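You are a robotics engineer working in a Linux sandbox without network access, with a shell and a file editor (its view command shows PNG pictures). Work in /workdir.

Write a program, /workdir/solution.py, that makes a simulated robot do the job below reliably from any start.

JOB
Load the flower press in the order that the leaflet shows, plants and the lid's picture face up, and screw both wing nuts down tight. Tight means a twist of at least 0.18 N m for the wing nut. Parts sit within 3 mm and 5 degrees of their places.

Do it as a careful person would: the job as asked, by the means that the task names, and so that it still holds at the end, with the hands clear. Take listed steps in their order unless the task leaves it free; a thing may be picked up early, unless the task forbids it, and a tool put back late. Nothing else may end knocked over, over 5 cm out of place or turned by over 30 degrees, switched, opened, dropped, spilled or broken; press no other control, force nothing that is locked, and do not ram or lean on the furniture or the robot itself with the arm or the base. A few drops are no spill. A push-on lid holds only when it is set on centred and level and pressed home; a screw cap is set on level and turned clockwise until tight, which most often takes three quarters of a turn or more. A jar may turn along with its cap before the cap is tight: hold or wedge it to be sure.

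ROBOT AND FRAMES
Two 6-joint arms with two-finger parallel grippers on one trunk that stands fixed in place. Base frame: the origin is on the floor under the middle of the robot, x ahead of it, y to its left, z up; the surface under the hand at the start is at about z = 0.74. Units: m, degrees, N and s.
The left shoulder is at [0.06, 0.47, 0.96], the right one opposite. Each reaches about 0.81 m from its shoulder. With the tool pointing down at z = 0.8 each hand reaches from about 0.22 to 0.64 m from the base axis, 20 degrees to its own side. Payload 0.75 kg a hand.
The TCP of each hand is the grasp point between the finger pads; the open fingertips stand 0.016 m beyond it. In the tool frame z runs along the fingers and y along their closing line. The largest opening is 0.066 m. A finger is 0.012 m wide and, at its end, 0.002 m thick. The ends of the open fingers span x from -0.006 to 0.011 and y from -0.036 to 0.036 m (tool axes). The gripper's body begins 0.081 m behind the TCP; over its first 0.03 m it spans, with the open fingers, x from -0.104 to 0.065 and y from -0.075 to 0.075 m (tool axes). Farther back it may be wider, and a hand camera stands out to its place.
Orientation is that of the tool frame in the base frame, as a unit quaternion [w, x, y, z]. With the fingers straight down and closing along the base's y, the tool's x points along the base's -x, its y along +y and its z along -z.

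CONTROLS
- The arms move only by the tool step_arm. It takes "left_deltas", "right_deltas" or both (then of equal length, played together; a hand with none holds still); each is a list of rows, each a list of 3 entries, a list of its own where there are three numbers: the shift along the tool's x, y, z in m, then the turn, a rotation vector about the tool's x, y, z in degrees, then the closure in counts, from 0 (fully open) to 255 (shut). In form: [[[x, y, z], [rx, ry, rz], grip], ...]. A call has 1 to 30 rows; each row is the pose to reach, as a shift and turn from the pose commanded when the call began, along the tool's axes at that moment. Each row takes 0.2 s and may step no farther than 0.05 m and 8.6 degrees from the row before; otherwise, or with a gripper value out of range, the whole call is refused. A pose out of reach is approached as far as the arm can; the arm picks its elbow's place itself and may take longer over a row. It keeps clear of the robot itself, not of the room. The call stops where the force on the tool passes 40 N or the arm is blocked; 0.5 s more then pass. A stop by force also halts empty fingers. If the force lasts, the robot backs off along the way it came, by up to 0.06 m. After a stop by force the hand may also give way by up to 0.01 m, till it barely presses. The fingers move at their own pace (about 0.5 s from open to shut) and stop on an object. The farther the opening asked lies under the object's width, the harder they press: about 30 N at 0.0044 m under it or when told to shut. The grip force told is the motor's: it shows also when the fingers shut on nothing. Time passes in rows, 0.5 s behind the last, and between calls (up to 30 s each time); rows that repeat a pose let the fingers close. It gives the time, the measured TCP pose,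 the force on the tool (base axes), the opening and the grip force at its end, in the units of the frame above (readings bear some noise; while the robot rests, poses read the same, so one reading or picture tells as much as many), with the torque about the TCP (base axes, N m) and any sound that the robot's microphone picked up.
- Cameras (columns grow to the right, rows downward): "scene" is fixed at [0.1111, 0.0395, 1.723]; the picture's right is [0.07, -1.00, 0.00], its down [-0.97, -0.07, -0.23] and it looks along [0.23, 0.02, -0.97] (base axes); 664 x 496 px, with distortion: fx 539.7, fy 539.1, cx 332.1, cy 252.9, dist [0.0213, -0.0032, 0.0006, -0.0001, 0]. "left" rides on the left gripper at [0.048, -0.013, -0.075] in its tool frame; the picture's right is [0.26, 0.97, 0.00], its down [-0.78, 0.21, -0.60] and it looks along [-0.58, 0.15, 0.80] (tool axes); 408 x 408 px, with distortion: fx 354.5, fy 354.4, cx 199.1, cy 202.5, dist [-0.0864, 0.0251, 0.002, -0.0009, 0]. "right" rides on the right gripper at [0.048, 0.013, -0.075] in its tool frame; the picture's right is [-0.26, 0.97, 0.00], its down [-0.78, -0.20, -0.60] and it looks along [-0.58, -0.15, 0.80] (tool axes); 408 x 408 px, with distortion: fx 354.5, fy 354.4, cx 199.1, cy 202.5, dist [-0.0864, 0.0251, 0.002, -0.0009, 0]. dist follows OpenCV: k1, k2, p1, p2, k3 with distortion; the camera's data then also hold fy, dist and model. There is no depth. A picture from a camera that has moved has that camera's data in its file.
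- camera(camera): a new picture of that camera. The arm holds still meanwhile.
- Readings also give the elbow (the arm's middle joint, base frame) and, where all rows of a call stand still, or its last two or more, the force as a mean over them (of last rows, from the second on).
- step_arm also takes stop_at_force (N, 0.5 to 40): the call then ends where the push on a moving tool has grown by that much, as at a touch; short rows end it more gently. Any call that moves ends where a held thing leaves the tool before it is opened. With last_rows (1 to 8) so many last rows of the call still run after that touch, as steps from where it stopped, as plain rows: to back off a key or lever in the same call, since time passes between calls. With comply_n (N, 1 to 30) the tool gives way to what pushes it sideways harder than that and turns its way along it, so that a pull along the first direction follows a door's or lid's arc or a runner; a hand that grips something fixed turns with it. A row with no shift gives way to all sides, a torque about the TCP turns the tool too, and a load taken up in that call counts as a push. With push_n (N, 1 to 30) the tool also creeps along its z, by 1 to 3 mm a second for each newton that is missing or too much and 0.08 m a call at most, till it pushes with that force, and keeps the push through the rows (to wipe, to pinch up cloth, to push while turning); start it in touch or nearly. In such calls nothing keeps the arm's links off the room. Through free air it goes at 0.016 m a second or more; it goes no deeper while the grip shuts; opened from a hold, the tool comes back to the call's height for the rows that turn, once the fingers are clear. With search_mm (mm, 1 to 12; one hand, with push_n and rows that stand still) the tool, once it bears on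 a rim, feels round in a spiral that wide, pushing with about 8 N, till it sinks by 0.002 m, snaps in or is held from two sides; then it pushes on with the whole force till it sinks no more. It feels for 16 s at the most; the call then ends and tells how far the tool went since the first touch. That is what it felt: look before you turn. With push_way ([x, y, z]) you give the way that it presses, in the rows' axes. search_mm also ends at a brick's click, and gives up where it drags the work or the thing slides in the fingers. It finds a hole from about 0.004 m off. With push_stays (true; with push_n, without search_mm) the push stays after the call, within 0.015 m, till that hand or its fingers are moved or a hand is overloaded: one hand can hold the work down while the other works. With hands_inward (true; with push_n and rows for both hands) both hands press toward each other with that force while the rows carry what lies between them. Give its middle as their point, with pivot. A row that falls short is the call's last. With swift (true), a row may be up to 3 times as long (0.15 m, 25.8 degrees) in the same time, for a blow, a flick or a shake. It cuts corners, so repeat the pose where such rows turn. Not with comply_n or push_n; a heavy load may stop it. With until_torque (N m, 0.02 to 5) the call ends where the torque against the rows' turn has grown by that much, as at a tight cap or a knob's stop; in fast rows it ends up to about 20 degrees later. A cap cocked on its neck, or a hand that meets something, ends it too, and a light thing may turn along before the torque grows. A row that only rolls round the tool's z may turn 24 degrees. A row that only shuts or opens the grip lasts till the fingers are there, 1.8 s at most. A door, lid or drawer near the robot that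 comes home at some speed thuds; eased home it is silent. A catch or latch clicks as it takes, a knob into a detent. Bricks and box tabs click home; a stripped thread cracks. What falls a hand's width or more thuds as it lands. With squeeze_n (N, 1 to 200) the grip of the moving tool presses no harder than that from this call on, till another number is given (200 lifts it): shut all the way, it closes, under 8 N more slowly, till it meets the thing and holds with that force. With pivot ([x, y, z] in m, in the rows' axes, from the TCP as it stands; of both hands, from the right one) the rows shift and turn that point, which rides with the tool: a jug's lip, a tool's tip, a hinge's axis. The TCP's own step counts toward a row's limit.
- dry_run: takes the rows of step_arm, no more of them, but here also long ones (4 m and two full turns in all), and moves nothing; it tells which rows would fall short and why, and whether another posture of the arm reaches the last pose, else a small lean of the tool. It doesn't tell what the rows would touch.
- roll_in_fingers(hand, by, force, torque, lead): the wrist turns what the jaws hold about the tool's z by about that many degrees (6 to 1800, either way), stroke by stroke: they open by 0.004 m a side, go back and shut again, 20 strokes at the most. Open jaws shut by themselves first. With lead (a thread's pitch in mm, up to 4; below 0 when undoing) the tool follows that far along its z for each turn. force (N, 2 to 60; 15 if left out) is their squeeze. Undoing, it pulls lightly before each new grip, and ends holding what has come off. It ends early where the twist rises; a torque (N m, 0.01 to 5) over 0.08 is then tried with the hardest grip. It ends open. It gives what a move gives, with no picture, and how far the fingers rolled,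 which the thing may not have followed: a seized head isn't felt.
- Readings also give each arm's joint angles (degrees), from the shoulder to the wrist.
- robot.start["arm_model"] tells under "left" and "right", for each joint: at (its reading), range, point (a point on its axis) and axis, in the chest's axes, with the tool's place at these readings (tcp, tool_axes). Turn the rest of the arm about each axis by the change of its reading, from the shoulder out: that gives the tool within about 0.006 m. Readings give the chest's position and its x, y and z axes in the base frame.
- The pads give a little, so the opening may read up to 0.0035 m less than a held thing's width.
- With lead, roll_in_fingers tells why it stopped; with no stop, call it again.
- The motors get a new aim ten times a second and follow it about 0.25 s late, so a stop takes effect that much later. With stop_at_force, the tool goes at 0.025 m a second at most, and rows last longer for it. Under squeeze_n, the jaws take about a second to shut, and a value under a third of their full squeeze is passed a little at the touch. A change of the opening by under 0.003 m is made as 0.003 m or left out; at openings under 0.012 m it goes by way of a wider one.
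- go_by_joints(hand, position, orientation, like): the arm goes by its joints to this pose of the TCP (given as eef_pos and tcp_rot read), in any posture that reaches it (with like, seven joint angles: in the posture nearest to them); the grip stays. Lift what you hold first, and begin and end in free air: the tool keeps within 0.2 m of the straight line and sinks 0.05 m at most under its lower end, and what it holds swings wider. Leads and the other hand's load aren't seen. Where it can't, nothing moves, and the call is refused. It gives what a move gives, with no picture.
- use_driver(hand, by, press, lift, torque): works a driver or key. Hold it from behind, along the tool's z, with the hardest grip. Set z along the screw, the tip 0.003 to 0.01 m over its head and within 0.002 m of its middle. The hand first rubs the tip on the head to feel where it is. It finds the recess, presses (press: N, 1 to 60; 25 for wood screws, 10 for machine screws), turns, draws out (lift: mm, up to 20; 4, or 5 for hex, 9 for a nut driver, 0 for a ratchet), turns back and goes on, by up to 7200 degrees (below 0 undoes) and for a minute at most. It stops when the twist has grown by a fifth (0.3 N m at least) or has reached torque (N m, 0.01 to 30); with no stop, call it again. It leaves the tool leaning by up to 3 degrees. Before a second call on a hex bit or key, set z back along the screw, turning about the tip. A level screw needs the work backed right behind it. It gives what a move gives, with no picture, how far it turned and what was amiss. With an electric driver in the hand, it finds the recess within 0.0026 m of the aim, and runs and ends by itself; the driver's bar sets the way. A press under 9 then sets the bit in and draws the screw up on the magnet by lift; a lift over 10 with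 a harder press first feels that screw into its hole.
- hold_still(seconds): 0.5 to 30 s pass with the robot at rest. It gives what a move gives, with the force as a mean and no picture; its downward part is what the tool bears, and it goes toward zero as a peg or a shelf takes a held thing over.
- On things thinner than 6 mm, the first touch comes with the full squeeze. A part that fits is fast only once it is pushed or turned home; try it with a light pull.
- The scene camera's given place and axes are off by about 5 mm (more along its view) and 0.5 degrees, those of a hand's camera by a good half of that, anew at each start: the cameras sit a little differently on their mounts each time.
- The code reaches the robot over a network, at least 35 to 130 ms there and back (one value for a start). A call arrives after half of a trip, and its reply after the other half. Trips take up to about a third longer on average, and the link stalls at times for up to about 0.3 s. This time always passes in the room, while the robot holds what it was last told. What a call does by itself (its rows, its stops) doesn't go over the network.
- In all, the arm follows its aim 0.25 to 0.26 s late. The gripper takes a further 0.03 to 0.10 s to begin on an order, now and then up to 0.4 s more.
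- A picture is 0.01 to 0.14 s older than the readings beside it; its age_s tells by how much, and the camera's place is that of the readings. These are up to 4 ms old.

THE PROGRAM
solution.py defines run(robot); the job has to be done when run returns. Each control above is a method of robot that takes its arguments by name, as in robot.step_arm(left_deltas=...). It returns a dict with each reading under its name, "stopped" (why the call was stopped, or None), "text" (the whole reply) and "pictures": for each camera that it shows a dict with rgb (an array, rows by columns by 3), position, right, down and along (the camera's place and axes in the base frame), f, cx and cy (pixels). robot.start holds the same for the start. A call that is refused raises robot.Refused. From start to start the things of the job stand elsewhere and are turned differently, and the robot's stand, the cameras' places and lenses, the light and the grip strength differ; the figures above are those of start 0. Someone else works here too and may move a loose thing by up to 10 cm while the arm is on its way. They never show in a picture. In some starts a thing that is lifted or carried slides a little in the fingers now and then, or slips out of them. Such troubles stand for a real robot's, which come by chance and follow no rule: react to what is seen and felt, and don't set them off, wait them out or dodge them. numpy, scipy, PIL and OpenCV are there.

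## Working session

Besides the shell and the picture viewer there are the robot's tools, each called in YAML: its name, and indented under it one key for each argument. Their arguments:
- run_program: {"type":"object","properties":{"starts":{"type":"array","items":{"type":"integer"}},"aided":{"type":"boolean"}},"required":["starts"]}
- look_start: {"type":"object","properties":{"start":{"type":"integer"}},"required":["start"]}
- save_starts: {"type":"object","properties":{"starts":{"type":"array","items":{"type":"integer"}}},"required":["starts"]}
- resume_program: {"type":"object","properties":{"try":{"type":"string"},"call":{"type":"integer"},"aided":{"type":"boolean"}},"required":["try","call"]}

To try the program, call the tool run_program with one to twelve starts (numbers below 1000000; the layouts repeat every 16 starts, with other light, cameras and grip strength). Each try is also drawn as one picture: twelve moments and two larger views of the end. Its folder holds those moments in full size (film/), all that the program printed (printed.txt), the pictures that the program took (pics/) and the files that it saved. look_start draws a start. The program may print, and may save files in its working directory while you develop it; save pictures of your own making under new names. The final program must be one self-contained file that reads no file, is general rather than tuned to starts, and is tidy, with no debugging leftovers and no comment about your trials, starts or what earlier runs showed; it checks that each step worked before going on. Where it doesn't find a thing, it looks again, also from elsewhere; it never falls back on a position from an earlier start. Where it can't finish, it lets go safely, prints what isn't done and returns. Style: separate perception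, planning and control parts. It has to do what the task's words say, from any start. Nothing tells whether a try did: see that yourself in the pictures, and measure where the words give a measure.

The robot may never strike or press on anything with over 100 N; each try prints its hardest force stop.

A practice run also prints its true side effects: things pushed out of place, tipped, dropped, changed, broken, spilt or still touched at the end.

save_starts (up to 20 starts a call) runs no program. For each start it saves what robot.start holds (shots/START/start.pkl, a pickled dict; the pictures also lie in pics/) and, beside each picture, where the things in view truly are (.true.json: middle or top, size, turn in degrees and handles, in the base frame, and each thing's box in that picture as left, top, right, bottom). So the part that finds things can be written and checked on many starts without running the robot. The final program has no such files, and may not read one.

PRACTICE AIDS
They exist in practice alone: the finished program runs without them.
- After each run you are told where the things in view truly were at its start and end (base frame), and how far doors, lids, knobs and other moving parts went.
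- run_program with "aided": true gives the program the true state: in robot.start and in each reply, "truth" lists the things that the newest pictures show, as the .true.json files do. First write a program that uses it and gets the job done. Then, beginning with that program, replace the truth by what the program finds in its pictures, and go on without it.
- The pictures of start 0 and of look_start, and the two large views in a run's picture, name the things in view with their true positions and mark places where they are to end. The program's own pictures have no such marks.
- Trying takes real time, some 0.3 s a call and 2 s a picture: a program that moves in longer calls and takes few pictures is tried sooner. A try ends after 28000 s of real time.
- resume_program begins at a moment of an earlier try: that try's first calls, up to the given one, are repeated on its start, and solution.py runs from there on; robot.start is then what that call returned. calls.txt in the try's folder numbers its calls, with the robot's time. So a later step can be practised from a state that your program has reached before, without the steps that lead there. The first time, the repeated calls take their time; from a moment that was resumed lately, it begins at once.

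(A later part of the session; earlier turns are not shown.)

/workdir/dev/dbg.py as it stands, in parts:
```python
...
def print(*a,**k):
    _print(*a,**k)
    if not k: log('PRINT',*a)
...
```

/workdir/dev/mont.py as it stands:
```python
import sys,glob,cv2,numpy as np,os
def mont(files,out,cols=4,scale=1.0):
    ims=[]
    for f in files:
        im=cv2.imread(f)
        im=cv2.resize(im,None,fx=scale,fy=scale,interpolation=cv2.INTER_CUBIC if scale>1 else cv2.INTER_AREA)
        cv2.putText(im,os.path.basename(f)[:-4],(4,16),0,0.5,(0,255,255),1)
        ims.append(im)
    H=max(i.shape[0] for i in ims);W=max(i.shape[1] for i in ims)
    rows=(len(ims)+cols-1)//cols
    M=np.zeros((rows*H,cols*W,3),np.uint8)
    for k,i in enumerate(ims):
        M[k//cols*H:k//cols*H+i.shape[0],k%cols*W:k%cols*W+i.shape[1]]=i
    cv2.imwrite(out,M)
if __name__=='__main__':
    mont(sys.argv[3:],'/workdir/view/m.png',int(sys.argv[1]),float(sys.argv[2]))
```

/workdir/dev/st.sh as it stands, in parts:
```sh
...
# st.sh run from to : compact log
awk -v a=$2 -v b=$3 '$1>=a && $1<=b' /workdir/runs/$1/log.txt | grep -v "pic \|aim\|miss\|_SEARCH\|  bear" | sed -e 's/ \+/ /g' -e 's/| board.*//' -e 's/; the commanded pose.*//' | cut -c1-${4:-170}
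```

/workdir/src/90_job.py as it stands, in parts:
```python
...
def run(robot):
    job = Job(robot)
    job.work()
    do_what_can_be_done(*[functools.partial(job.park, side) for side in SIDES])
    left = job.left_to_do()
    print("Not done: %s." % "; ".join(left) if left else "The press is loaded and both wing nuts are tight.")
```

run_program:
  starts: [128,129,132,133,134,135,136,140,141,142,143,152]
  aided: true

```text
start 128: the program ran to its end; ended at 2463 s after 1157 calls; force stops 0; side effects: none; picture: runs/050_start128/film.png
truly, at the start (base frame, m): flower press base middle [0.455, 0.105, 0.769], turned -90.0 degrees; corrugated card middle [0.28, 0.22, 0.757], turned -89.0 degrees; pansy blotter middle [0.28, -0.01, 0.756], turned -91.0 degrees; corrugated card middle [0.368, 0.22, 0.757], turned -91.0 degrees; fern blotter middle [0.368, -0.01, 0.756], turned -89.0 degrees; corrugated card middle [0.54, 0.22, 0.757], turned -88.0 degrees; flower press lid middle [0.332, 0.013, 0.763], turned 58.0 degrees; wing nut middle [0.458, 0.309, 0.753], turned -91.0 degrees; wing nut middle [0.544, -0.11, 0.753], turned 91.0 degrees; flower press board middle [0.405, 0.105, 0.747], turned -90.0 degrees; flower press leaflet middle [0.69, 0.105, 0.873], turned -90.0 degrees
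truly, at the end (base frame, m): flower press base middle [0.454, 0.108, 0.769], turned -90.0 degrees; corrugated card middle [0.455, 0.107, 0.772], turned -90.0 degrees; pansy blotter middle [0.455, 0.109, 0.763], turned -90.0 degrees; corrugated card middle [0.455, 0.109, 0.76], turned -90.0 degrees; fern blotter middle [0.455, 0.108, 0.769], turned -90.0 degrees; corrugated card middle [0.455, 0.108, 0.766], turned -90.0 degrees; flower press lid middle [0.454, 0.107, 0.78], turned 90.0 degrees; wing nut middle [0.455, 0.184, 0.796], turned 42.0 degrees; wing nut middle [0.454, 0.032, 0.796], turned 30.0 degrees
Trying again, as the left hand does not hold what it should
The press is loaded and both wing nuts are tight.
calls 1157 robot s 2463 real s 4520 cpu 255

start 129: the program ran to its end; ended at 1876 s after 907 calls; force stops 0; side effects: none; picture: runs/050_start129/film.png
truly, at the start (base frame, m): flower press base middle [0.505, 0.155, 0.769], turned -90.0 degrees; corrugated card middle [0.33, 0.27, 0.757], turned -89.0 degrees; pansy blotter middle [0.33, 0.04, 0.756], turned -91.0 degrees; corrugated card middle [0.418, 0.27, 0.757], turned -91.0 degrees; fern blotter middle [0.418, 0.04, 0.756], turned -89.0 degrees; corrugated card middle [0.59, 0.27, 0.757], turned -89.0 degrees; flower press lid middle [0.59, 0.04, 0.761], turned -91.0 degrees; wing nut middle [0.429, 0.397, 0.747], turned -40.0 degrees; wing nut middle [0.495, 0.001, 0.753], turned -77.0 degrees; flower press board middle [0.455, 0.155, 0.747], turned -90.0 degrees; flower press leaflet middle [0.74, 0.155, 0.873], turned -90.0 degrees
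truly, at the end (base frame, m): flower press base middle [0.502, 0.158, 0.769], turned -90.0 degrees; corrugated card middle [0.502, 0.157, 0.766], turned -90.0 degrees; pansy blotter middle [0.502, 0.158, 0.763], turned -90.0 degrees; corrugated card middle [0.502, 0.158, 0.76], turned -90.0 degrees; fern blotter middle [0.502, 0.157, 0.769], turned -90.0 degrees; corrugated card middle [0.502, 0.157, 0.772], turned -90.0 degrees; flower press lid middle [0.502, 0.157, 0.78], turned -90.0 degrees; wing nut middle [0.502, 0.082, 0.796], turned -137.0 degrees; wing nut middle [0.501, 0.234, 0.796], turned -117.0 degrees
The press is loaded and both wing nuts are tight.
calls 907 robot s 1876 real s 3641 cpu 169

start 132: the program ran to its end; ended at 2358 s after 1106 calls; force stops 0; side effects: none; picture: runs/050_start132/film.png
truly, at the start (base frame, m): flower press base middle [0.555, 0.055, 0.769], turned -90.0 degrees; corrugated card middle [0.38, 0.17, 0.757], turned -89.0 degrees; pansy blotter middle [0.38, -0.06, 0.756], turned -91.0 degrees; corrugated card middle [0.468, 0.17, 0.757], turned -91.0 degrees; fern blotter middle [0.468, -0.06, 0.756], turned -89.0 degrees; corrugated card middle [0.64, 0.17, 0.757], turned -88.0 degrees; flower press lid middle [0.429, -0.068, 0.763], turned 93.0 degrees; wing nut middle [0.563, 0.256, 0.753], turned 86.0 degrees; wing nut middle [0.537, -0.142, 0.753], turned 125.0 degrees; flower press board middle [0.505, 0.055, 0.747], turned -90.0 degrees
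truly, at the end (base frame, m): flower press base middle [0.553, 0.056, 0.769], turned -89.0 degrees; corrugated card middle [0.554, 0.056, 0.766], turned -89.0 degrees; pansy blotter middle [0.554, 0.057, 0.763], turned -89.0 degrees; corrugated card middle [0.554, 0.057, 0.76], turned -89.0 degrees; fern blotter middle [0.554, 0.055, 0.769], turned -89.0 degrees; corrugated card middle [0.554, 0.055, 0.772], turned -89.0 degrees; flower press lid middle [0.553, 0.057, 0.78], turned 90.0 degrees; wing nut middle [0.553, 0.132, 0.796], turned -134.0 degrees; wing nut middle [0.554, -0.02, 0.796], turned -124.0 degrees
The press is loaded and both wing nuts are tight.
calls 1106 robot s 2358 real s 4191 cpu 260

start 133: the program ran to its end; ended at 2084 s after 1004 calls; force stops 0; side effects: none; picture: runs/050_start133/film.png
truly, at the start (base frame, m): flower press base middle [0.455, 0.155, 0.769], turned -90.0 degrees; corrugated card middle [0.28, 0.27, 0.757], turned -89.0 degrees; pansy blotter middle [0.28, 0.04, 0.756], turned -91.0 degrees; corrugated card middle [0.368, 0.27, 0.757], turned -92.0 degrees; fern blotter middle [0.368, 0.039, 0.766], turned -89.0 degrees; corrugated card middle [0.54, 0.27, 0.757], turned -89.0 degrees; flower press lid middle [0.369, -0.03, 0.761], turned 93.0 degrees; wing nut middle [0.457, 0.373, 0.753], turned 48.0 degrees; wing nut middle [0.459, -0.091, 0.747], turned 128.0 degrees; flower press board middle [0.405, 0.155, 0.747], turned -90.0 degrees; flower press leaflet middle [0.69, 0.155, 0.873], turned -90.0 degrees
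truly, at the end (base frame, m): flower press base middle [0.457, 0.154, 0.769], turned -90.0 degrees; corrugated card middle [0.456, 0.153, 0.772], turned -90.0 degrees; pansy blotter middle [0.457, 0.154, 0.763], turned -90.0 degrees; corrugated card middle [0.457, 0.154, 0.76], turned -90.0 degrees; fern blotter middle [0.456, 0.154, 0.769], turned -90.0 degrees; corrugated card middle [0.457, 0.152, 0.766], turned -90.0 degrees; flower press lid middle [0.456, 0.152, 0.78], turned 90.0 degrees; wing nut middle [0.457, 0.23, 0.796], turned -139.0 degrees; wing nut middle [0.457, 0.078, 0.796], turned 31.0 degrees; flower press board middle [0.405, 0.155, 0.747], turned -90.0 degrees
The press is loaded and both wing nuts are tight.
calls 1004 robot s 2084 real s 3942 cpu 225

start 134: the program ran to its end; ended at 2539 s after 1106 calls; force stops 0; side effects: none; picture: runs/050_start134/film.png
truly, at the start (base frame, m): flower press base middle [0.505, 0.205, 0.769], turned -90.0 degrees; corrugated card middle [0.33, 0.32, 0.757], turned -89.0 degrees; pansy blotter middle [0.33, 0.09, 0.756], turned -91.0 degrees; corrugated card middle [0.418, 0.32, 0.757], turned -91.0 degrees; fern blotter middle [0.418, 0.09, 0.756], turned -89.0 degrees; corrugated card middle [0.59, 0.32, 0.757], turned -89.0 degrees; flower press lid middle [0.59, 0.09, 0.761], turned -91.0 degrees; wing nut middle [0.514, 0.338, 0.753], turned -130.0 degrees; wing nut middle [0.446, -0.043, 0.747], turned 105.0 degrees; flower press board middle [0.455, 0.205, 0.747], turned -90.0 degrees; flower press leaflet middle [0.74, 0.205, 0.873], turned -90.0 degrees
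truly, at the end (base frame, m): flower press base middle [0.522, 0.223, 0.769], turned -77.0 degrees; corrugated card middle [0.522, 0.222, 0.766], turned -78.0 degrees; pansy blotter middle [0.522, 0.223, 0.763], turned -78.0 degrees; corrugated card middle [0.521, 0.222, 0.76], turned -77.0 degrees; fern blotter middle [0.522, 0.223, 0.769], turned -77.0 degrees; corrugated card middle [0.522, 0.223, 0.772], turned -77.0 degrees; flower press lid middle [0.522, 0.224, 0.78], turned -76.0 degrees; wing nut middle [0.539, 0.148, 0.798], turned -83.0 degrees; wing nut middle [0.505, 0.297, 0.796], turned 40.0 degrees; flower press board middle [0.455, 0.206, 0.747], turned -90.0 degrees
Trying again, as the nut is not where it was
Trying again, as the nut is not where it was
Trying again, as the nut is not where it was
Trying again, as the nut is not where it was
Trying again, as the left hand does not hold what it should
Trying again, as the nut is not where it was
Not done: tighten the left wing nut; tighten the right wing nut; put the press back in its place; check that the wing nuts hold.
calls 1106 robot s 2539 real s 4329 cpu 358

start 135: the program ran to its end; ended at 1979 s after 943 calls; force stops 0; side effects: none; picture: runs/050_start135/film.png
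truly, at the start (base frame, m): flower press base middle [0.505, 0.105, 0.769], turned -90.0 degrees; corrugated card middle [0.33, 0.22, 0.757], turned -89.0 degrees; pansy blotter middle [0.33, -0.01, 0.756], turned -91.0 degrees; corrugated card middle [0.418, 0.22, 0.757], turned -91.0 degrees; fern blotter middle [0.418, -0.01, 0.756], turned -89.0 degrees; corrugated card middle [0.59, 0.22, 0.757], turned -88.0 degrees; flower press lid middle [0.368, -0.004, 0.763], turned 123.0 degrees; wing nut middle [0.5, 0.261, 0.753], turned 49.0 degrees; wing nut middle [0.512, -0.145, 0.747], turned -98.0 degrees; flower press board middle [0.455, 0.105, 0.747], turned -90.0 degrees
truly, at the end (base frame, m): flower press base middle [0.505, 0.106, 0.769], turned -90.0 degrees; corrugated card middle [0.505, 0.106, 0.766], turned -90.0 degrees; pansy blotter middle [0.505, 0.106, 0.763], turned -90.0 degrees; corrugated card middle [0.505, 0.106, 0.76], turned -90.0 degrees; fern blotter middle [0.505, 0.106, 0.769], turned -90.0 degrees; corrugated card middle [0.505, 0.106, 0.772], turned -90.0 degrees; flower press lid middle [0.505, 0.106, 0.78], turned 90.0 degrees; wing nut middle [0.505, 0.182, 0.796], turned -121.0 degrees; wing nut middle [0.506, 0.03, 0.796], turned -137.0 degrees
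The press is loaded and both wing nuts are tight.
calls 943 robot s 1979 real s 3687 cpu 185

start 136: the program ran to its end; ended at 2367 s after 1139 calls; force stops 0; side effects: none; picture: runs/050_start136/film.png
truly, at the start (base frame, m): flower press base middle [0.501, 0.112, 0.769], turned -90.0 degrees; corrugated card middle [0.327, 0.229, 0.757], turned -89.0 degrees; pansy blotter middle [0.325, -0.002, 0.765], turned -91.0 degrees; corrugated card middle [0.415, 0.228, 0.757], turned -92.0 degrees; fern blotter middle [0.414, -0.003, 0.765], turned -89.0 degrees; corrugated card middle [0.587, 0.227, 0.757], turned -89.0 degrees; flower press lid middle [0.372, -0.108, 0.756], turned 29.0 degrees; wing nut middle [0.473, 0.252, 0.753], turned 78.0 degrees; wing nut middle [0.509, -0.127, 0.747], turned -146.0 degrees; flower press board middle [0.451, 0.113, 0.747], turned -90.0 degrees; flower press leaflet middle [0.74, 0.055, 0.873], turned -90.0 degrees
truly, at the end (base frame, m): flower press base middle [0.504, 0.114, 0.769], turned -90.0 degrees; corrugated card middle [0.504, 0.114, 0.766], turned -91.0 degrees; pansy blotter middle [0.504, 0.114, 0.763], turned -91.0 degrees; corrugated card middle [0.504, 0.115, 0.76], turned -91.0 degrees; corrugated card middle [0.504, 0.113, 0.772], turned -91.0 degrees; flower press lid middle [0.502, 0.114, 0.78], turned 90.0 degrees; wing nut middle [0.504, 0.19, 0.796], turned -130.0 degrees; wing nut middle [0.503, 0.038, 0.796], turned -147.0 degrees
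Trying again, as a wing nut has turned in the fingers
The press is loaded and both wing nuts are tight.
calls 1139 robot s 2367 real s 4145 cpu 307

start 140: the program ran to its end; ended at 2329 s after 1094 calls; force stops 0; side effects: none; picture: runs/050_start140/film.png
truly, at the start (base frame, m): flower press base middle [0.5, 0.074, 0.769], turned -90.0 degrees; corrugated card middle [0.325, 0.189, 0.757], turned -89.0 degrees; pansy blotter middle [0.325, -0.041, 0.756], turned -91.0 degrees; corrugated card middle [0.413, 0.189, 0.757], turned -91.0 degrees; fern blotter middle [0.413, -0.041, 0.756], turned -89.0 degrees; corrugated card middle [0.585, 0.19, 0.757], turned -88.0 degrees; flower press lid middle [0.404, -0.075, 0.763], turned 1.0 degrees; wing nut middle [0.528, 0.207, 0.753], turned -89.0 degrees; wing nut middle [0.529, -0.127, 0.753], turned 102.0 degrees; flower press board middle [0.45, 0.074, 0.747], turned -90.0 degrees
truly, at the end (base frame, m): flower press base middle [0.501, 0.075, 0.769], turned -89.0 degrees; corrugated card middle [0.501, 0.075, 0.766], turned -89.0 degrees; pansy blotter middle [0.501, 0.075, 0.763], turned -89.0 degrees; corrugated card middle [0.501, 0.076, 0.76], turned -89.0 degrees; fern blotter middle [0.501, 0.075, 0.769], turned -89.0 degrees; corrugated card middle [0.501, 0.074, 0.772], turned -89.0 degrees; flower press lid middle [0.501, 0.074, 0.78], turned -90.0 degrees; wing nut middle [0.501, 0.151, 0.796], turned 59.0 degrees; wing nut middle [0.502, -0.001, 0.796], turned -145.0 degrees
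Trying again, as the nut is not where it was
The press is loaded and both wing nuts are tight.
calls 1094 robot s 2329 real s 4122 cpu 267

start 141: the program ran to its end; ended at 2192 s after 1056 calls; force stops 0; side effects: none; picture: runs/050_start141/film.png
truly, at the start (base frame, m): flower press base middle [0.505, 0.055, 0.769], turned -90.0 degrees; corrugated card middle [0.33, 0.17, 0.757], turned -89.0 degrees; pansy blotter middle [0.33, -0.062, 0.767], turned -91.0 degrees; corrugated card middle [0.418, 0.17, 0.757], turned -92.0 degrees; fern blotter middle [0.418, -0.06, 0.767], turned -89.0 degrees; corrugated card middle [0.59, 0.17, 0.757], turned -89.0 degrees; flower press lid middle [0.373, -0.149, 0.758], turned -168.0 degrees; wing nut middle [0.451, 0.318, 0.747], turned 171.0 degrees; wing nut middle [0.557, -0.21, 0.747], turned -164.0 degrees; flower press board middle [0.455, 0.055, 0.747], turned -90.0 degrees; flower press leaflet middle [0.74, 0.055, 0.873], turned -90.0 degrees
truly, at the end (base frame, m): flower press base middle [0.506, 0.054, 0.769], turned -90.0 degrees; corrugated card middle [0.506, 0.054, 0.766], turned -90.0 degrees; pansy blotter middle [0.505, 0.055, 0.763], turned -90.0 degrees; corrugated card middle [0.505, 0.053, 0.76], turned -90.0 degrees; corrugated card middle [0.506, 0.053, 0.772], turned -89.0 degrees; flower press lid middle [0.505, 0.055, 0.78], turned -90.0 degrees; wing nut middle [0.506, 0.13, 0.796], turned -124.0 degrees; wing nut middle [0.506, -0.022, 0.796], turned -141.0 degrees
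The press is loaded and both wing nuts are tight.
calls 1056 robot s 2192 real s 3872 cpu 223

start 142: the program ran to its end; ended at 1995 s after 951 calls; force stops 1, the hardest at 40 N; side effects: none; picture: runs/050_start142/film.png
truly, at the start (base frame, m): flower press base middle [0.455, 0.205, 0.769], turned -90.0 degrees; corrugated card middle [0.28, 0.32, 0.757], turned -89.0 degrees; pansy blotter middle [0.28, 0.09, 0.756], turned -91.0 degrees; corrugated card middle [0.368, 0.32, 0.757], turned -91.0 degrees; fern blotter middle [0.368, 0.09, 0.756], turned -89.0 degrees; corrugated card middle [0.54, 0.32, 0.757], turned -89.0 degrees; flower press lid middle [0.451, -0.005, 0.752], turned 65.0 degrees; wing nut middle [0.461, 0.443, 0.752], turned 122.0 degrees; wing nut middle [0.344, -0.022, 0.753], turned -168.0 degrees; flower press board middle [0.405, 0.205, 0.747], turned -90.0 degrees; flower press leaflet middle [0.69, 0.205, 0.873], turned -90.0 degrees
truly, at the end (base frame, m): flower press base middle [0.456, 0.206, 0.769], turned -90.0 degrees; corrugated card middle [0.454, 0.206, 0.772], turned -90.0 degrees; pansy blotter middle [0.454, 0.207, 0.763], turned -90.0 degrees; corrugated card middle [0.454, 0.207, 0.766], turned -90.0 degrees; fern blotter middle [0.454, 0.206, 0.769], turned -90.0 degrees; corrugated card middle [0.454, 0.208, 0.76], turned -90.0 degrees; flower press lid middle [0.454, 0.207, 0.78], turned 90.0 degrees; wing nut middle [0.456, 0.13, 0.796], turned -136.0 degrees; wing nut middle [0.456, 0.282, 0.796], turned -120.0 degrees; flower press board middle [0.405, 0.207, 0.747], turned -90.0 degrees
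Trying again, as the left arm was stopped in row 3 (left hand): the force on the tool passed its limit at 40 N (the readings are from after the stop); the commanded pose is now the measured one
The press is loaded and both wing nuts are tight.
calls 951 robot s 1995 real s 3742 cpu 230

start 143: the program ran to its end; ended at 2400 s after 1135 calls; force stops 0; side effects: none; picture: runs/050_start143/film.png
truly, at the start (base frame, m): flower press base middle [0.555, 0.205, 0.769], turned -90.0 degrees; corrugated card middle [0.38, 0.32, 0.757], turned -89.0 degrees; pansy blotter middle [0.38, 0.09, 0.756], turned -91.0 degrees; corrugated card middle [0.468, 0.32, 0.757], turned -91.0 degrees; fern blotter middle [0.468, 0.09, 0.756], turned -89.0 degrees; corrugated card middle [0.64, 0.32, 0.757], turned -88.0 degrees; flower press lid middle [0.418, 0.103, 0.763], turned 179.0 degrees; wing nut middle [0.483, 0.45, 0.747], turned -69.0 degrees; wing nut middle [0.58, -0.034, 0.748], turned -161.0 degrees; flower press board middle [0.505, 0.205, 0.747], turned -90.0 degrees; flower press leaflet middle [0.79, 0.205, 0.873], turned -90.0 degrees
truly, at the end (base frame, m): flower press base middle [0.554, 0.207, 0.769], turned -89.0 degrees; corrugated card middle [0.554, 0.206, 0.766], turned -89.0 degrees; pansy blotter middle [0.554, 0.207, 0.763], turned -89.0 degrees; corrugated card middle [0.554, 0.207, 0.76], turned -89.0 degrees; fern blotter middle [0.554, 0.206, 0.769], turned -90.0 degrees; corrugated card middle [0.554, 0.206, 0.772], turned -90.0 degrees; flower press lid middle [0.554, 0.206, 0.78], turned 90.0 degrees; wing nut middle [0.553, 0.283, 0.796], turned -118.0 degrees; wing nut middle [0.555, 0.131, 0.796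], turned -133.0 degrees
Trying again, as the left arm was stopped in row 7 (left hand): the held thing left the tool; the commanded pose is now the measured one
The press is loaded and both wing nuts are tight.
calls 1135 robot s 2400 real s 4163 cpu 270

start 152: the program ran to its end; ended at 2937 s after 1350 calls; force stops 0; side effects: none; picture: runs/050_start152/film.png
truly, at the start (base frame, m): flower press base middle [0.501, 0.112, 0.769], turned -90.0 degrees; corrugated card middle [0.327, 0.229, 0.757], turned -89.0 degrees; pansy blotter middle [0.325, -0.002, 0.765], turned -91.0 degrees; corrugated card middle [0.415, 0.228, 0.757], turned -92.0 degrees; fern blotter middle [0.414, -0.003, 0.765], turned -89.0 degrees; corrugated card middle [0.587, 0.227, 0.757], turned -89.0 degrees; flower press lid middle [0.372, -0.108, 0.756], turned 29.0 degrees; wing nut middle [0.473, 0.252, 0.753], turned 78.0 degrees; wing nut middle [0.509, -0.127, 0.747], turned -146.0 degrees; flower press board middle [0.451, 0.113, 0.747], turned -90.0 degrees; flower press leaflet middle [0.74, 0.055, 0.873], turned -90.0 degrees
truly, at the end (base frame, m): flower press base middle [0.501, 0.115, 0.769], turned -90.0 degrees; corrugated card middle [0.5, 0.115, 0.766], turned -90.0 degrees; pansy blotter middle [0.5, 0.116, 0.763], turned -90.0 degrees; corrugated card middle [0.5, 0.116, 0.76], turned -90.0 degrees; fern blotter middle [0.5, 0.115, 0.769], turned -90.0 degrees; corrugated card middle [0.5, 0.116, 0.772], turned -90.0 degrees; flower press lid middle [0.5, 0.116, 0.78], turned 90.0 degrees; wing nut middle [0.501, 0.191, 0.796], turned -139.0 degrees; wing nut middle [0.501, 0.039, 0.796], turned -140.0 degrees
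Trying again, as a wing nut has turned in the fingers
Trying again, as a wing nut has turned in the fingers
Trying again, as the left arm was stopped in row 24 (left hand): the held thing left the tool; the commanded pose is now the measured one
The press is loaded and both wing nuts are tight.
calls 1350 robot s 2936 real s 4827 cpu 464
```

```bash
cd /workdir; ls runs | tail -3; grep -E "PRINT|SURVEY|START_NUT|SCREW_DOWN|SLIDE_PRESS|EXAMINE|=>" runs/050_start134/log.txt | awk '$1>380' | sed -e 's/ \+/ /g' | cut -c1-150
```

```text
050_start142
050_start143
050_start152
 389 866 EXAMINE nut@[384 100 755] t90
 395 880 => nut@[385 103 755] t101
 421 937 EXAMINE nut@[420 391 747] t7
 427 952 => nut@[421 390 746] t0
 427 952 START_NUT nut@[374 190 746] t0 0 left
 459 1023 SCREW_DOWN 0 left 0.0016
 602 1350 START_NUT nut@[421 390 746] t0 1 left
 635 1428 SCREW_DOWN 1 left 0.0016
 732 1646 SCREW_DOWN 0 left -inf
 755 1695 PRINT Trying again, as the nut is not where it was
 761 1705 SURVEY
 783 1767 => base@[507 205 758] t0 nut@[501 128 788] t2 nut@[514 281 787] t2
 783 1767 EXAMINE nut@[501 128 788] t2
 789 1797 => nut@[502 129 787] t1
 789 1797 EXAMINE nut@[513 280 787] t1
 794 1808 => nut@[513 281 788] t1
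 794 1808 SCREW_DOWN 0 left -inf
 818 1858 PRINT Trying again, as the nut is not where it was
 824 1868 SURVEY
 846 1926 => base@[510 209 758] t0 nut@[518 132 789] t6 nut@[505 284 787] t5
 846 1926 EXAMINE nut@[518 132 789] t6
 852 1956 => nut@[517 133 787] t1
 852 1956 EXAMINE nut@[504 284 788] t5
 857 1966 => nut@[505 284 788] t1
 857 1966 SCREW_DOWN 0 left -inf
 879 2011 PRINT Trying again, as the nut is not where it was
 885 2021 SURVEY
 906 2078 => base@[521 213 758] t0 nut@[542 137 788] t10 nut@[503 285 786] t8
 906 2078 EXAMINE nut@[542 137 788] t10
 912 2109 => nut@[540 139 787] t0
 912 2109 EXAMINE nut@[503 285 786] t8
 917 2120 => nut@[504 287 786] t1
 917 2120 SLIDE_PRESS [-10. 0. 0.]
 938 2152 SCREW_DOWN 0 left -inf
 962 2195 PRINT Trying again, as the nut is not where it was
 968 2205 SURVEY
 991 2268 => base@[523 203 758] t0 nut@[541 126 788] t3 nut@[507 275 787] t6
 991 2268 EXAMINE nut@[541 126 788] t3
 997 2301 => nut@[541 128 787] t0
 997 2301 EXAMINE nut@[507 275 787] t1
1002 2313 => nut@[507 276 785] t1
1002 2313 SLIDE_PRESS [-10. 0. 0.]
1023 2343 SCREW_DOWN 0 left -inf
1037 2365 PRINT Trying again, as the left hand does not hold what it should
1043 2374 SURVEY
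1064 2432 => base@[517 206 758] t0 nut@[521 128 788] t8 nut@[515 281 787] t4
1064 2432 EXAMINE nut@[521 128 788] t8
1070 2464 => nut@[519 129 786] t1
1070 2464 EXAMINE nut@[514 281 786] t8
1075 2474 => nut@[515 281 787] t1
1075 2474 SCREW_DOWN 0 left -inf
1097 2520 PRINT Trying again, as the nut is not where it was
1106 2539 PRINT Not done: tighten the left wing nut; tighten the right wing nut; put the press back in its place; check that the wing nuts hold.
1106 2539 PRINT calls 1106 robot s 2539 real s 4329 cpu 358
```

```bash
cd /workdir; awk '$1>=732 && $1<=756' runs/050_start134/log.txt | sed -e 's/ \+/ /g' | cut -c1-170; awk '$1>=794 && $1<=819' runs/050_start134/log.txt | grep -v "bear" | sed -e 's/ \+/ /g' | cut -c1-170; ls runs/050_start134/v07[3-5]* runs/050_start134/v08[01]*; ls runs/050_start134/pics | awk -F_ '$1+0>0' | sed -n '1,3p'
```

```text
 732 1646 pic scene 0.98 289 | 
 732 1646 pic left 1.00 216 | 
 732 1646 FIND_PRESS 
 732 1646 -> True
 732 1646 SCREW_DOWN 0 left -inf
 737 1658 pic left 0.85 150 | lid 26/26 nut 70/92
 737 1658 pic scene 0.95 746 | base 70/70 lid 139/139 nut 16/27 nut 81/102
 737 1658 vs base[-1 1 0] y0 t0/0
 739 1660 pic left 0.82 121 | lid 23/23 nut 81/95
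 739 1660 vs base[-1 1 0] y0 t0/0
 742 1664 pic left 0.79 109 | lid 17/20 nut 68/93
 744 1667 bear 12 z786.7 [1.3, 0.0, 4.8] base [503 220 769] y-102 | nut1 z798 rel 354 | nut0 z796 rel 179 | board [455 206] y-90
 745 1668 bear 12 z786.3 [0.7, 0.5, 8.0] base [503 220 769] y-102 | nut1 z798 rel 354 | nut0 z796 rel 179 | board [455 206] y-90
 746 1669 STROKE 
 746 1669 twist -0.03 wind 77 gap 13.9 z786.4 [1.8, 0.7, 9.5] base [502 221 769] y-101 | nut1 z798 rel 354 | nut0 z796 rel 178 | board [455 206] y-90
 747 1677 twist 0.14 wind 14 gap 13.9 z786.0 [1.6, -0.4, 12.7] base [502 221 769] y-101 | nut1 z798 rel 354 | nut0 z796 rel 114 | board [455 206] y-90
 748 1681 twist 0.12 wind -50 gap 13.9 z785.8 [1.9, 0.0, 12.5] base [502 221 769] y-101 | nut1 z798 rel 354 | nut0 z796 rel 49 | board [455 206] y-90
 749 1684 twist 0.05 wind -91 gap 13.9 z785.8 [2.8, 0.0, 12.8] base [502 221 769] y-102 | nut1 z798 rel 355 | nut0 z796 rel 10 | board [455 206] y-90
 749 1684 -> False
 755 1695 _SEARCH nut@[519 280 786] t0 [518.8 279.6 786. ] 
 755 1695 -> False
 755 1695 !! the nut is not where it was
 755 1695 PRINT Trying again, as the nut is not where it was
 755 1695 RECOVER
 794 1808 pic left 0.78 296 | base 16/48 lid 70/99 nut 86/102
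 794 1808 => nut@[513 281 788] t1
 794 1808 vs nut[1 0 2] y0 t1/0
 794 1808 SCREW_DOWN 0 left -inf
 799 1822 pic left 0.78 152 | lid 24/28 nut 80/110
 799 1822 pic scene 0.96 773 | base 70/70 lid 142/143 nut 89/104 nut 30/37
 799 1822 vs base[0 1 0] y0 t0/0
 801 1825 pic left 0.86 156 | lid 28/30 nut 88/102
 801 1825 vs base[0 1 0] y0 t0/0
 805 1829 pic left 0.75 131 | lid 17/28 nut 74/98
 809 1835 STROKE 
 809 1835 twist 0.06 wind 56 gap 13.9 z786.9 [0.6, -0.9, 11.1] base [505 223 769] y-93 | nut1 z798 rel 354 | nut0 z796 rel 149 | board [455 206] y-90
 810 1840 twist 0.13 wind -7 gap 13.9 z786.2 [1.9, -1.3, 12.4] base [505 223 769] y-93 | nut1 z798 rel 354 | nut0 z796 rel 85 | board [455 206] y-90
 811 1844 twist 0.04 wind -71 gap 13.9 z785.9 [2.4, 0.4, 10.3] base [505 223 769] y-94 | nut1 z798 rel 354 | nut0 z796 rel 21 | board [455 206] y-90
 812 1846 twist 0.07 wind -91 gap 13.9 z785.8 [1.8, -0.1, 12.4] base [505 223 769] y-94 | nut1 z798 rel 354 | nut0 z796 rel 1 | board [455 206] y-90
 812 1846 -> False
 818 1858 _SEARCH nut@[512 284 786] t0 [512.1 284.2 786.2] 
 818 1858 -> False
 818 1858 !! the nut is not where it was
 818 1858 PRINT Trying again, as the nut is not where it was
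 818 1858 RECOVER
runs/050_start134/v0731_scene.jpg
runs/050_start134/v0732_left.jpg
runs/050_start134/v0736_left.jpg
runs/050_start134/v0737_scene.jpg
runs/050_start134/v0739_left.jpg
runs/050_start134/v0742_left.jpg
runs/050_start134/v0801_left.jpg
runs/050_start134/v0805_left.jpg
005_scene.json
005_scene.png
006_scene.json
```

```bash
cd /workdir; ls runs/050_start134/pics/*.png | xargs -n1 basename | awk -F_ '$1>=700 && $1<=830' | tr '\n' ' '; sed -n '750,757p' runs/050_start134/calls.txt; awk '$1>=748 && $1<=756' runs/050_start134/moves.txt | cut -c1-150; grep -c "_SEARCH nut" runs/050_start134/log.txt; awk '$1>=459 && $1<=732' runs/050_start134/log.txt | grep -A1 "_SEARCH nut" | grep -- "->" | awk '{printf "%s:%s ",$1,$4}'
```

```text
704_left.png 720_left.png 734_left.png 749_left.png 766_left.png 782_scene.png 783_left.png 787_left.png 788_scene.png 790_left.png 793_left.png 806_left.png 816_scene.png 819_left.png 821_left.png 823_left.png 828_right.png 830_right.png 750 1685.8 s step_arm
751 1687.0 s step_arm
752 1688.4 s step_arm
753 1693.9 s step_arm
754 1695.4 s step_arm
755 1695.5 s camera
756 1697.1 s step_arm
757 1699.3 s step_arm
748 l n19 q [ 21.7  40.1  80.   -2.   62.  -49.9] cmd-q [ 0.3 -0.   0.3 -0.2 -0.1 -0.5] F [1.9, 0.0, 12.5] gap 13.9 
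749 l n13 q [ 21.7  38.8  82.5  -1.9  59.5 -90.5] cmd-q [ 0.2  0.2 -0.1  0.   0.4 -0.1] F [2.8, 0.0, 12.8] gap 13.9 
750 l n3 q [ 21.7  38.8  82.5  -1.8  59.5 -90.8] cmd-q [ 0.2  0.2 -0.1 -0.1  0.3  0.2] F [1.3, 0.6, 10.2] gap 21.7 
751 l n3 q [ 21.7  38.3  82.4  -1.8  60.2 -91.2] cmd-q [ 0.1 -1.8 -1.5 -0.2  0.3  0.3] F [0.1, 0.1, -2.3] gap 22.0 
752 l n3 q [ 21.7  38.3  82.3  -2.   60.2 -91.2] cmd-q [ 0.1 -1.9 -1.4  0.1  0.3  0.2] F [1.1, 0.5, -0.7] gap 56.0 
753 l n24 q [20.1 39.7 80.2 -0.2 62.4 73.3] cmd-q [-0.2 -2.  -0.6 -0.2 -0.   0.4] F [1.6, 0.2, -1.3] gap 56.0 
754 l n4 q [20.1 39.4 80.6 -0.5 61.9 87.3] cmd-q [ 0.  -1.9 -0.5 -0.   0.1  0.4] F [3.1, -1.4, -1.6] gap 56.0 
756 l n3 q [20.1 39.4 80.7 -0.5 61.7 87.6] cmd-q [ 0.  -1.9 -0.7 -0.1  0.3  0.1] F [4.2, -0.8, -0.8] gap 65.8 
20
462:True 481:True 496:True 511:True 525:True 539:True 554:True 569:True 584:True 638:True 655:True 670:True 684:True 699:True 715:True 
```

```bash
cd /workdir; cat runs/050_start134/pics/806_left.json | head -c 600; echo; python3 - <<'E'
import glob,re,os
calls=[l.split() for l in open('/workdir/runs/050_start134/calls.txt') if l[0].isdigit()]
cams=[int(c[0]) for c in calls if c[-1]=='camera']
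pics=sorted(glob.glob('/workdir/runs/050_start134/pics/*.png'),key=lambda p:int(os.path.basename(p).split('_')[0]))
print(len(cams),len(pics))
m=dict(zip(cams,map(os.path.basename,pics)))
print({k:m[k] for k in (715,742,755,818,879,962,1097)})
E
```

```text
{"position": [0.5156, 0.2534, 0.8776], "right": [-0.9896, 0.1404, 0.0315], "down": [0.1304, 0.7825, 0.6089], "along": [0.0608, 0.6066, -0.7926], "f": 354.5, "cx": 199.1, "cy": 202.5, "fy": 354.4, "dist": [-0.0864, 0.0251, 0.002, -0.0009, 0], "model": "radial", "age_s": 0.129}
297 300
{715: '720_left.png', 742: '787_left.png', 755: '788_scene.png', 818: '851_scene.png', 879: '915_scene.png', 962: '995_scene.png', 1097: '1133_scene.png'}
```

```bash
cd /workdir; python3 - <<'E'
import glob,re,os,subprocess
calls=[l.split() for l in open('/workdir/runs/050_start134/calls.txt') if l[0].isdigit()]
cams=[int(c[0]) for c in calls if c[-1]=='camera']
pics=sorted(glob.glob('/workdir/runs/050_start134/pics/*.png'),key=lambda p:int(os.path.basename(p).split('_')[0]))
print([os.path.basename(p) for p in pics[:6]],cams[:4])
m=dict(zip(cams[::-1],pics[::-1]))
print({k:m[k][-14:] for k in (715,742,755,818,879,962,1097)})
subprocess.run(['python3','dev/mont.py','4','1.0']+[m[k] for k in (584,715,742,755,818,879,962,1097)])
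E
```

```text
['000_scene.png', '000_left.png', '000_right.png', '005_scene.png', '006_scene.png', '010_left.png'] [4, 5, 8, 10]
{715: 's/766_left.png', 742: 's/793_left.png', 755: 's/806_left.png', 818: 's/870_left.png', 879: 's/932_left.png', 962: '/1015_left.png', 1097: '/1150_left.png'}
```

View /workdir/view/m.png

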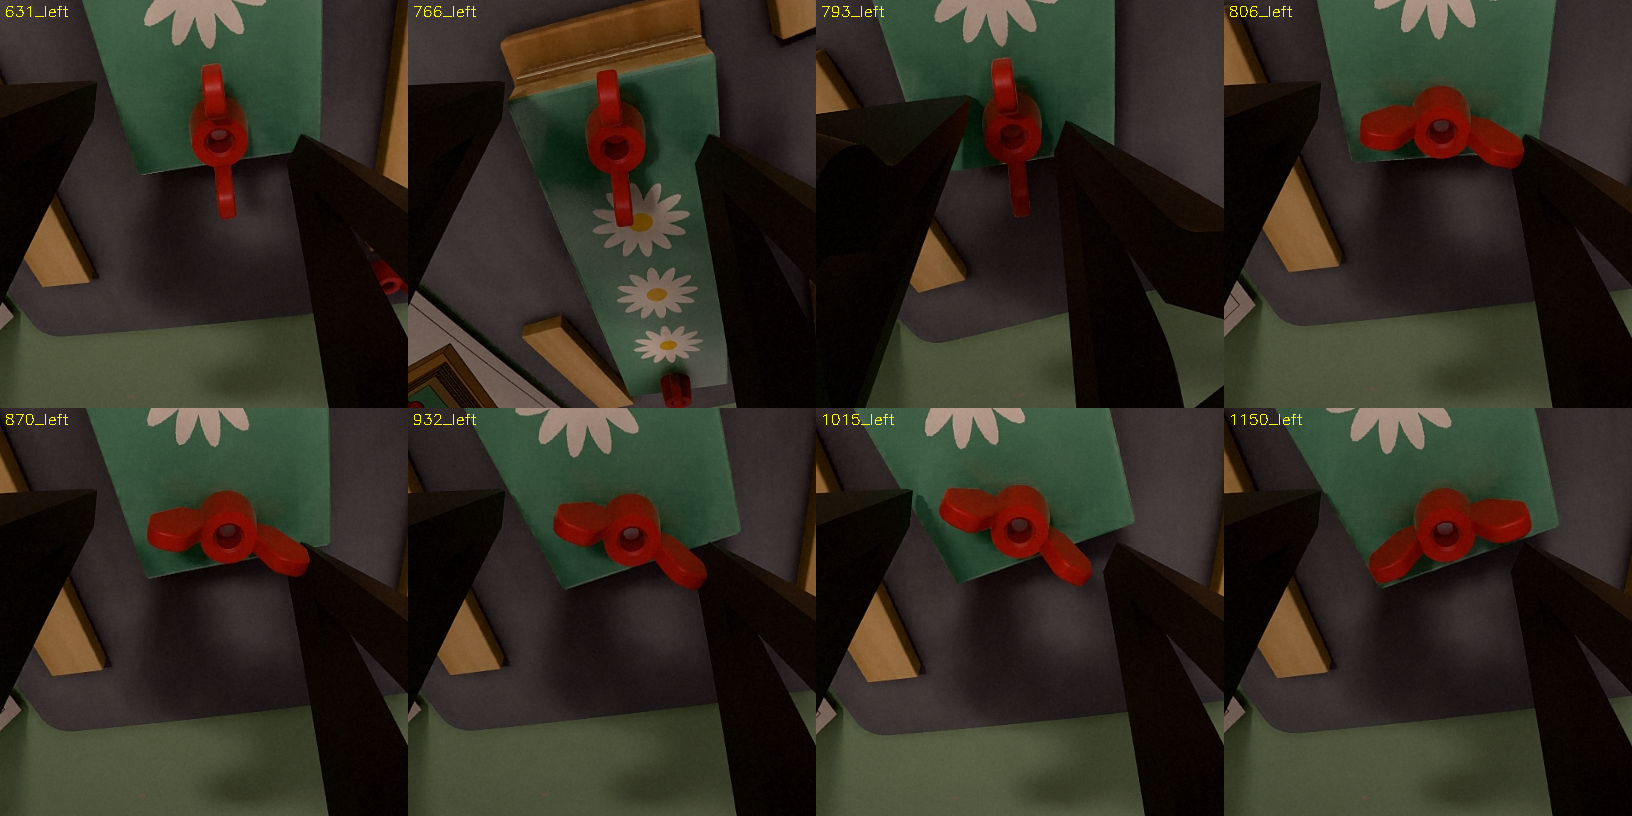

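```bash
cd /workdir; awk '$1>=455 && $1<=602' runs/050_start134/log.txt | grep "twist\|TEXT\|TIGHTEN\|SEARCH" | sed -e 's/ \+/ /g' -e 's/| board.*//' -e 's/gap 13.9//' -e 's/nut@\[[^]]*\] t0//' | cut -c1-130 | awk '{k=$3; if(k=="twist"){ if($6>60||$6<-80) print} else print}'; grep -c . runs/050_start134/printed.txt; grep -i "crack\|heard" runs/050_start134/moves.txt | head -3; for n in 746 749 809 812 870 873 953 956; do awk -v n=$n '$1==n' runs/050_start134/log.txt | grep twist | sed -e 's/ \+/ /g' -e 's/| board.*//'; done
```

```text
 462 1032 _SEARCH  [523.8 257.5 792. ] 
 471 1043 twist 0.02 wind 159  z785.6 [0.2, 0.1, 11.8] base [521 197 769] y-90 | nut0 z801 rel 67 
 472 1051 twist 0.16 wind 95  z785.8 [1.2, 0.4, 10.1] base [519 197 769] y-90 | nut0 z801 rel 3 
 475 1064 twist 0.24 wind -90  z785.1 [-2.9, -0.3, 14.8] base [516 199 769] y-91 | nut0 z800 rel 178 
 481 1075 _SEARCH  [517.4 256. 791.3] 
 487 1083 twist 0.04 wind 90  z785.9 [-0.8, -0.1, 9.5] base [515 200 769] y-91 | nut0 z800 rel 179 
 490 1099 twist 0.15 wind -90  z785.2 [-2.1, -0.9, 15.4] base [514 201 769] y-91 | nut0 z800 rel 358 
 496 1110 _SEARCH  [516.8 259.3 790.8] 
 502 1118 twist 0.04 wind 90  z786.2 [0.2, 0.5, 6.9] base [513 201 769] y-91 | nut0 z800 rel 358 
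 505 1132 twist 0.18 wind -90  z785.2 [0.9, -1.4, 13.0] base [512 202 769] y-91 | nut0 z799 rel 177 
 511 1143 _SEARCH  [514.6 261.6 790.3] 
 516 1150 twist 0.03 wind 89  z786.1 [1.4, -0.8, 9.1] base [510 204 769] y-90 | nut0 z799 rel 178 
 519 1165 twist 0.14 wind -90  z785.5 [1.5, -0.9, 13.5] base [509 205 769] y-90 | nut0 z799 rel 357 
 525 1176 _SEARCH  [510.5 265.2 789.8] 
 530 1183 twist 0.01 wind 89  z786.0 [0.7, -0.8, 9.2] base [506 206 769] y-89 | nut0 z799 rel 358 
 533 1197 twist 0.15 wind -89  z785.5 [-0.4, -0.6, 13.0] base [503 208 769] y-90 | nut0 z798 rel 178 
 539 1209 _SEARCH  [504.7 266.7 789.3] 
 545 1218 twist 0.07 wind 90  z786.0 [0.5, -1.1, 9.8] base [501 209 769] y-90 | nut0 z798 rel 179 
 548 1231 twist 0.13 wind -90  z785.6 [0.5, -0.2, 11.7] base [501 209 769] y-90 | nut0 z798 rel 359 
 554 1242 _SEARCH  [502.8 270.6 788.8] 
 560 1250 twist 0.04 wind 89  z785.7 [0.4, -0.7, 10.7] base [499 210 769] y-89 | nut0 z798 rel 358 
 563 1265 twist 0.16 wind -90  z785.3 [-0.3, -1.4, 13.8] base [498 211 769] y-89 | nut0 z797 rel 177 
 569 1277 _SEARCH  [498.8 270.4 788.3] 
 575 1285 twist 0.01 wind 89  z786.1 [1.4, 0.0, 10.0] base [498 211 769] y-89 | nut0 z797 rel 178 
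 578 1301 twist 0.15 wind -89  z785.7 [1.6, -1.1, 12.9] base [498 212 769] y-89 | nut0 z797 rel 357 
 584 1312 _SEARCH  [498.8 272.4 787.8] 
 591 1322 twist 0.03 wind 91  z785.9 [1.4, -0.8, 8.3] base [496 212 769] y-89 | nut0 z797 rel 358 
 594 1337 twist 0.17 wind -90  z785.5 [-1.1, -1.9, 14.2] base [494 214 769] y-89 | nut0 z796 rel 177 
8
 746 1669 twist -0.03 wind 77 gap 13.9 z786.4 [1.8, 0.7, 9.5] base [502 221 769] y-101 | nut1 z798 rel 354 | nut0 z796 rel 178 
 749 1684 twist 0.05 wind -91 gap 13.9 z785.8 [2.8, 0.0, 12.8] base [502 221 769] y-102 | nut1 z798 rel 355 | nut0 z796 rel 10 
 809 1835 twist 0.06 wind 56 gap 13.9 z786.9 [0.6, -0.9, 11.1] base [505 223 769] y-93 | nut1 z798 rel 354 | nut0 z796 rel 149 
 812 1846 twist 0.07 wind -91 gap 13.9 z785.8 [1.8, -0.1, 12.4] base [505 223 769] y-94 | nut1 z798 rel 354 | nut0 z796 rel 1 
 873 2000 twist 0.10 wind -90 gap 13.9 z785.9 [3.1, -1.4, 11.4] base [509 226 769] y-85 | nut1 z798 rel 354 | nut0 z796 rel 353 
 956 2184 twist 0.08 wind -89 gap 13.9 z785.9 [4.4, -1.1, 12.3] base [513 215 769] y-85 | nut1 z798 rel 354 | nut0 z796 rel 357 
```

```bash
cd /workdir; python3 - <<'E'
import glob,re,os,subprocess
calls=[l.split() for l in open('/workdir/runs/050_start134/calls.txt') if l[0].isdigit()]
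cams=[int(c[0]) for c in calls if c[-1]=='camera']
pics=sorted(glob.glob('/workdir/runs/050_start134/pics/*.png'),key=lambda p:int(os.path.basename(p).split('_')[0]))
m=dict(zip(cams[::-1],pics[::-1]))
ks=[k for k in cams if 755<k<=806 and 'left' in m[k]]
print(ks)
subprocess.run(['python3','dev/mont.py','4','0.9']+[m[k] for k in ks[-8:]])
E
awk '$1>=576 && $1<=584' runs/050_start134/moves.txt | cut -c1-130;  awk '$1>=812 && $1<=821' runs/050_start134/moves.txt | cut -c1-130
```

```text
[768, 770, 772, 786, 788, 789, 791, 793, 794, 798, 801, 805]
576 l n19 q [22.3 37.5 84.8 -0.4 59.9 25.6] cmd-q [ 0.1  0.3 -0.4 -0.2  0.4 -0.7] F [0.9, -0.5, 11.5] gap 13.9 
577 l n19 q [ 22.7  37.5  84.9  -0.5  59.8 -39.1] cmd-q [ 0.2  0.1  0.1 -0.2 -0.1 -0.4] F [2.1, -1.0, 11.3] gap 13.9 
578 l n15 q [ 23.   36.8  86.3  -0.9  58.7 -89.3] cmd-q [ 0.1  0.1  0.1 -0.   0.1 -0.8] F [1.6, -1.1, 12.9] gap 13.9 
579 l n3 q [ 23.   36.8  86.3  -0.9  58.5 -90. ] cmd-q [ 0.1  0.2  0.1 -0.   0.2 -0.1] F [1.3, 0.3, 12.1] gap 22.6 
580 l n3 q [ 23.   36.3  86.2  -0.8  59.3 -90. ] cmd-q [ 0.1 -1.9 -1.6  0.   0.2  0.2] F [0.6, 0.4, -1.4] gap 22.0 
581 l n3 q [ 23.1  36.   86.2  -0.6  58.9 -90. ] cmd-q [ 0.1 -1.7 -1.6 -0.2  0.6  0.2] F [0.7, -0.7, -1.4] gap 56.0 
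582 l n24 q [21.9 37.3 84.5  0.1 59.9 75.4] cmd-q [-0.3 -1.9 -0.7 -0.   0.3  0.4] F [3.4, -1.4, -1.7] gap 56.0 
583 l n4 q [21.9 37.1 84.8 -0.1 59.5 89.7] cmd-q [-0.3 -1.9 -0.7  0.1  0.5 -0. ] F [4.2, -1.3, -0.5] gap 56.0 
812 l n7 q [ 21.6  37.1  85.8  -2.2  57.2 -90.6] cmd-q [-0.1 -0.   0.4  0.3 -0.  -0.5] F [1.8, -0.1, 12.4] gap 13.9 
813 l n3 q [ 21.5  37.1  85.8  -2.1  57.1 -90.6] cmd-q [-0.1 -0.   0.3  0.2  0.1 -0.4] F [3.3, -1.4, 11.0] gap 21.5 
814 l n3 q [ 21.6  36.6  85.8  -1.9  57.8 -91. ] cmd-q [ 0.1 -1.9 -1.4 -0.1  0.1  0.1] F [-0.6, 0.0, -1.5] gap 22.0 
815 l n3 q [ 21.6  36.5  85.6  -2.2  57.9 -90.9] cmd-q [ 0.1 -1.9 -1.2  0.1  0.  -0. ] F [-0.6, 0.1, -2.5] gap 56.0 
816 l n24 q [19.9 38.6 82.1  0.1 61.4 72.6] cmd-q [-0.2 -2.1 -0.2 -0.2 -0.3  0.6] F [3.2, -1.2, -0.2] gap 56.0 
817 l n4 q [19.8 38.1 82.9 -0.3 60.7 86.9] cmd-q [ 0.  -1.9 -0.5 -0.1 -0.   0.3] F [1.8, -0.5, -0.4] gap 56.0 
819 l n3 q [19.8 38.1 82.9 -0.3 60.5 86.9] cmd-q [ 0.  -1.9 -0.6 -0.2  0.2  0.3] F [3.6, -0.8, -1.1] gap 65.8 
820 l n8 q [19.9 33.4 80.9 -0.5 67.2 86.9] cmd-q [ 0.1 -1.8 -1.6  0.2  0.3 -0.1] F [-0.8, 1.2, -2.1] gap 65.8 
821 l n3 q [19.9 33.4 80.8 -0.5 67.2 86.9] cmd-q [ 0.1 -1.8 -1.6  0.2  0.3 -0.1] F [0.6, 0.0, -1.4] gap 65.8 
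```

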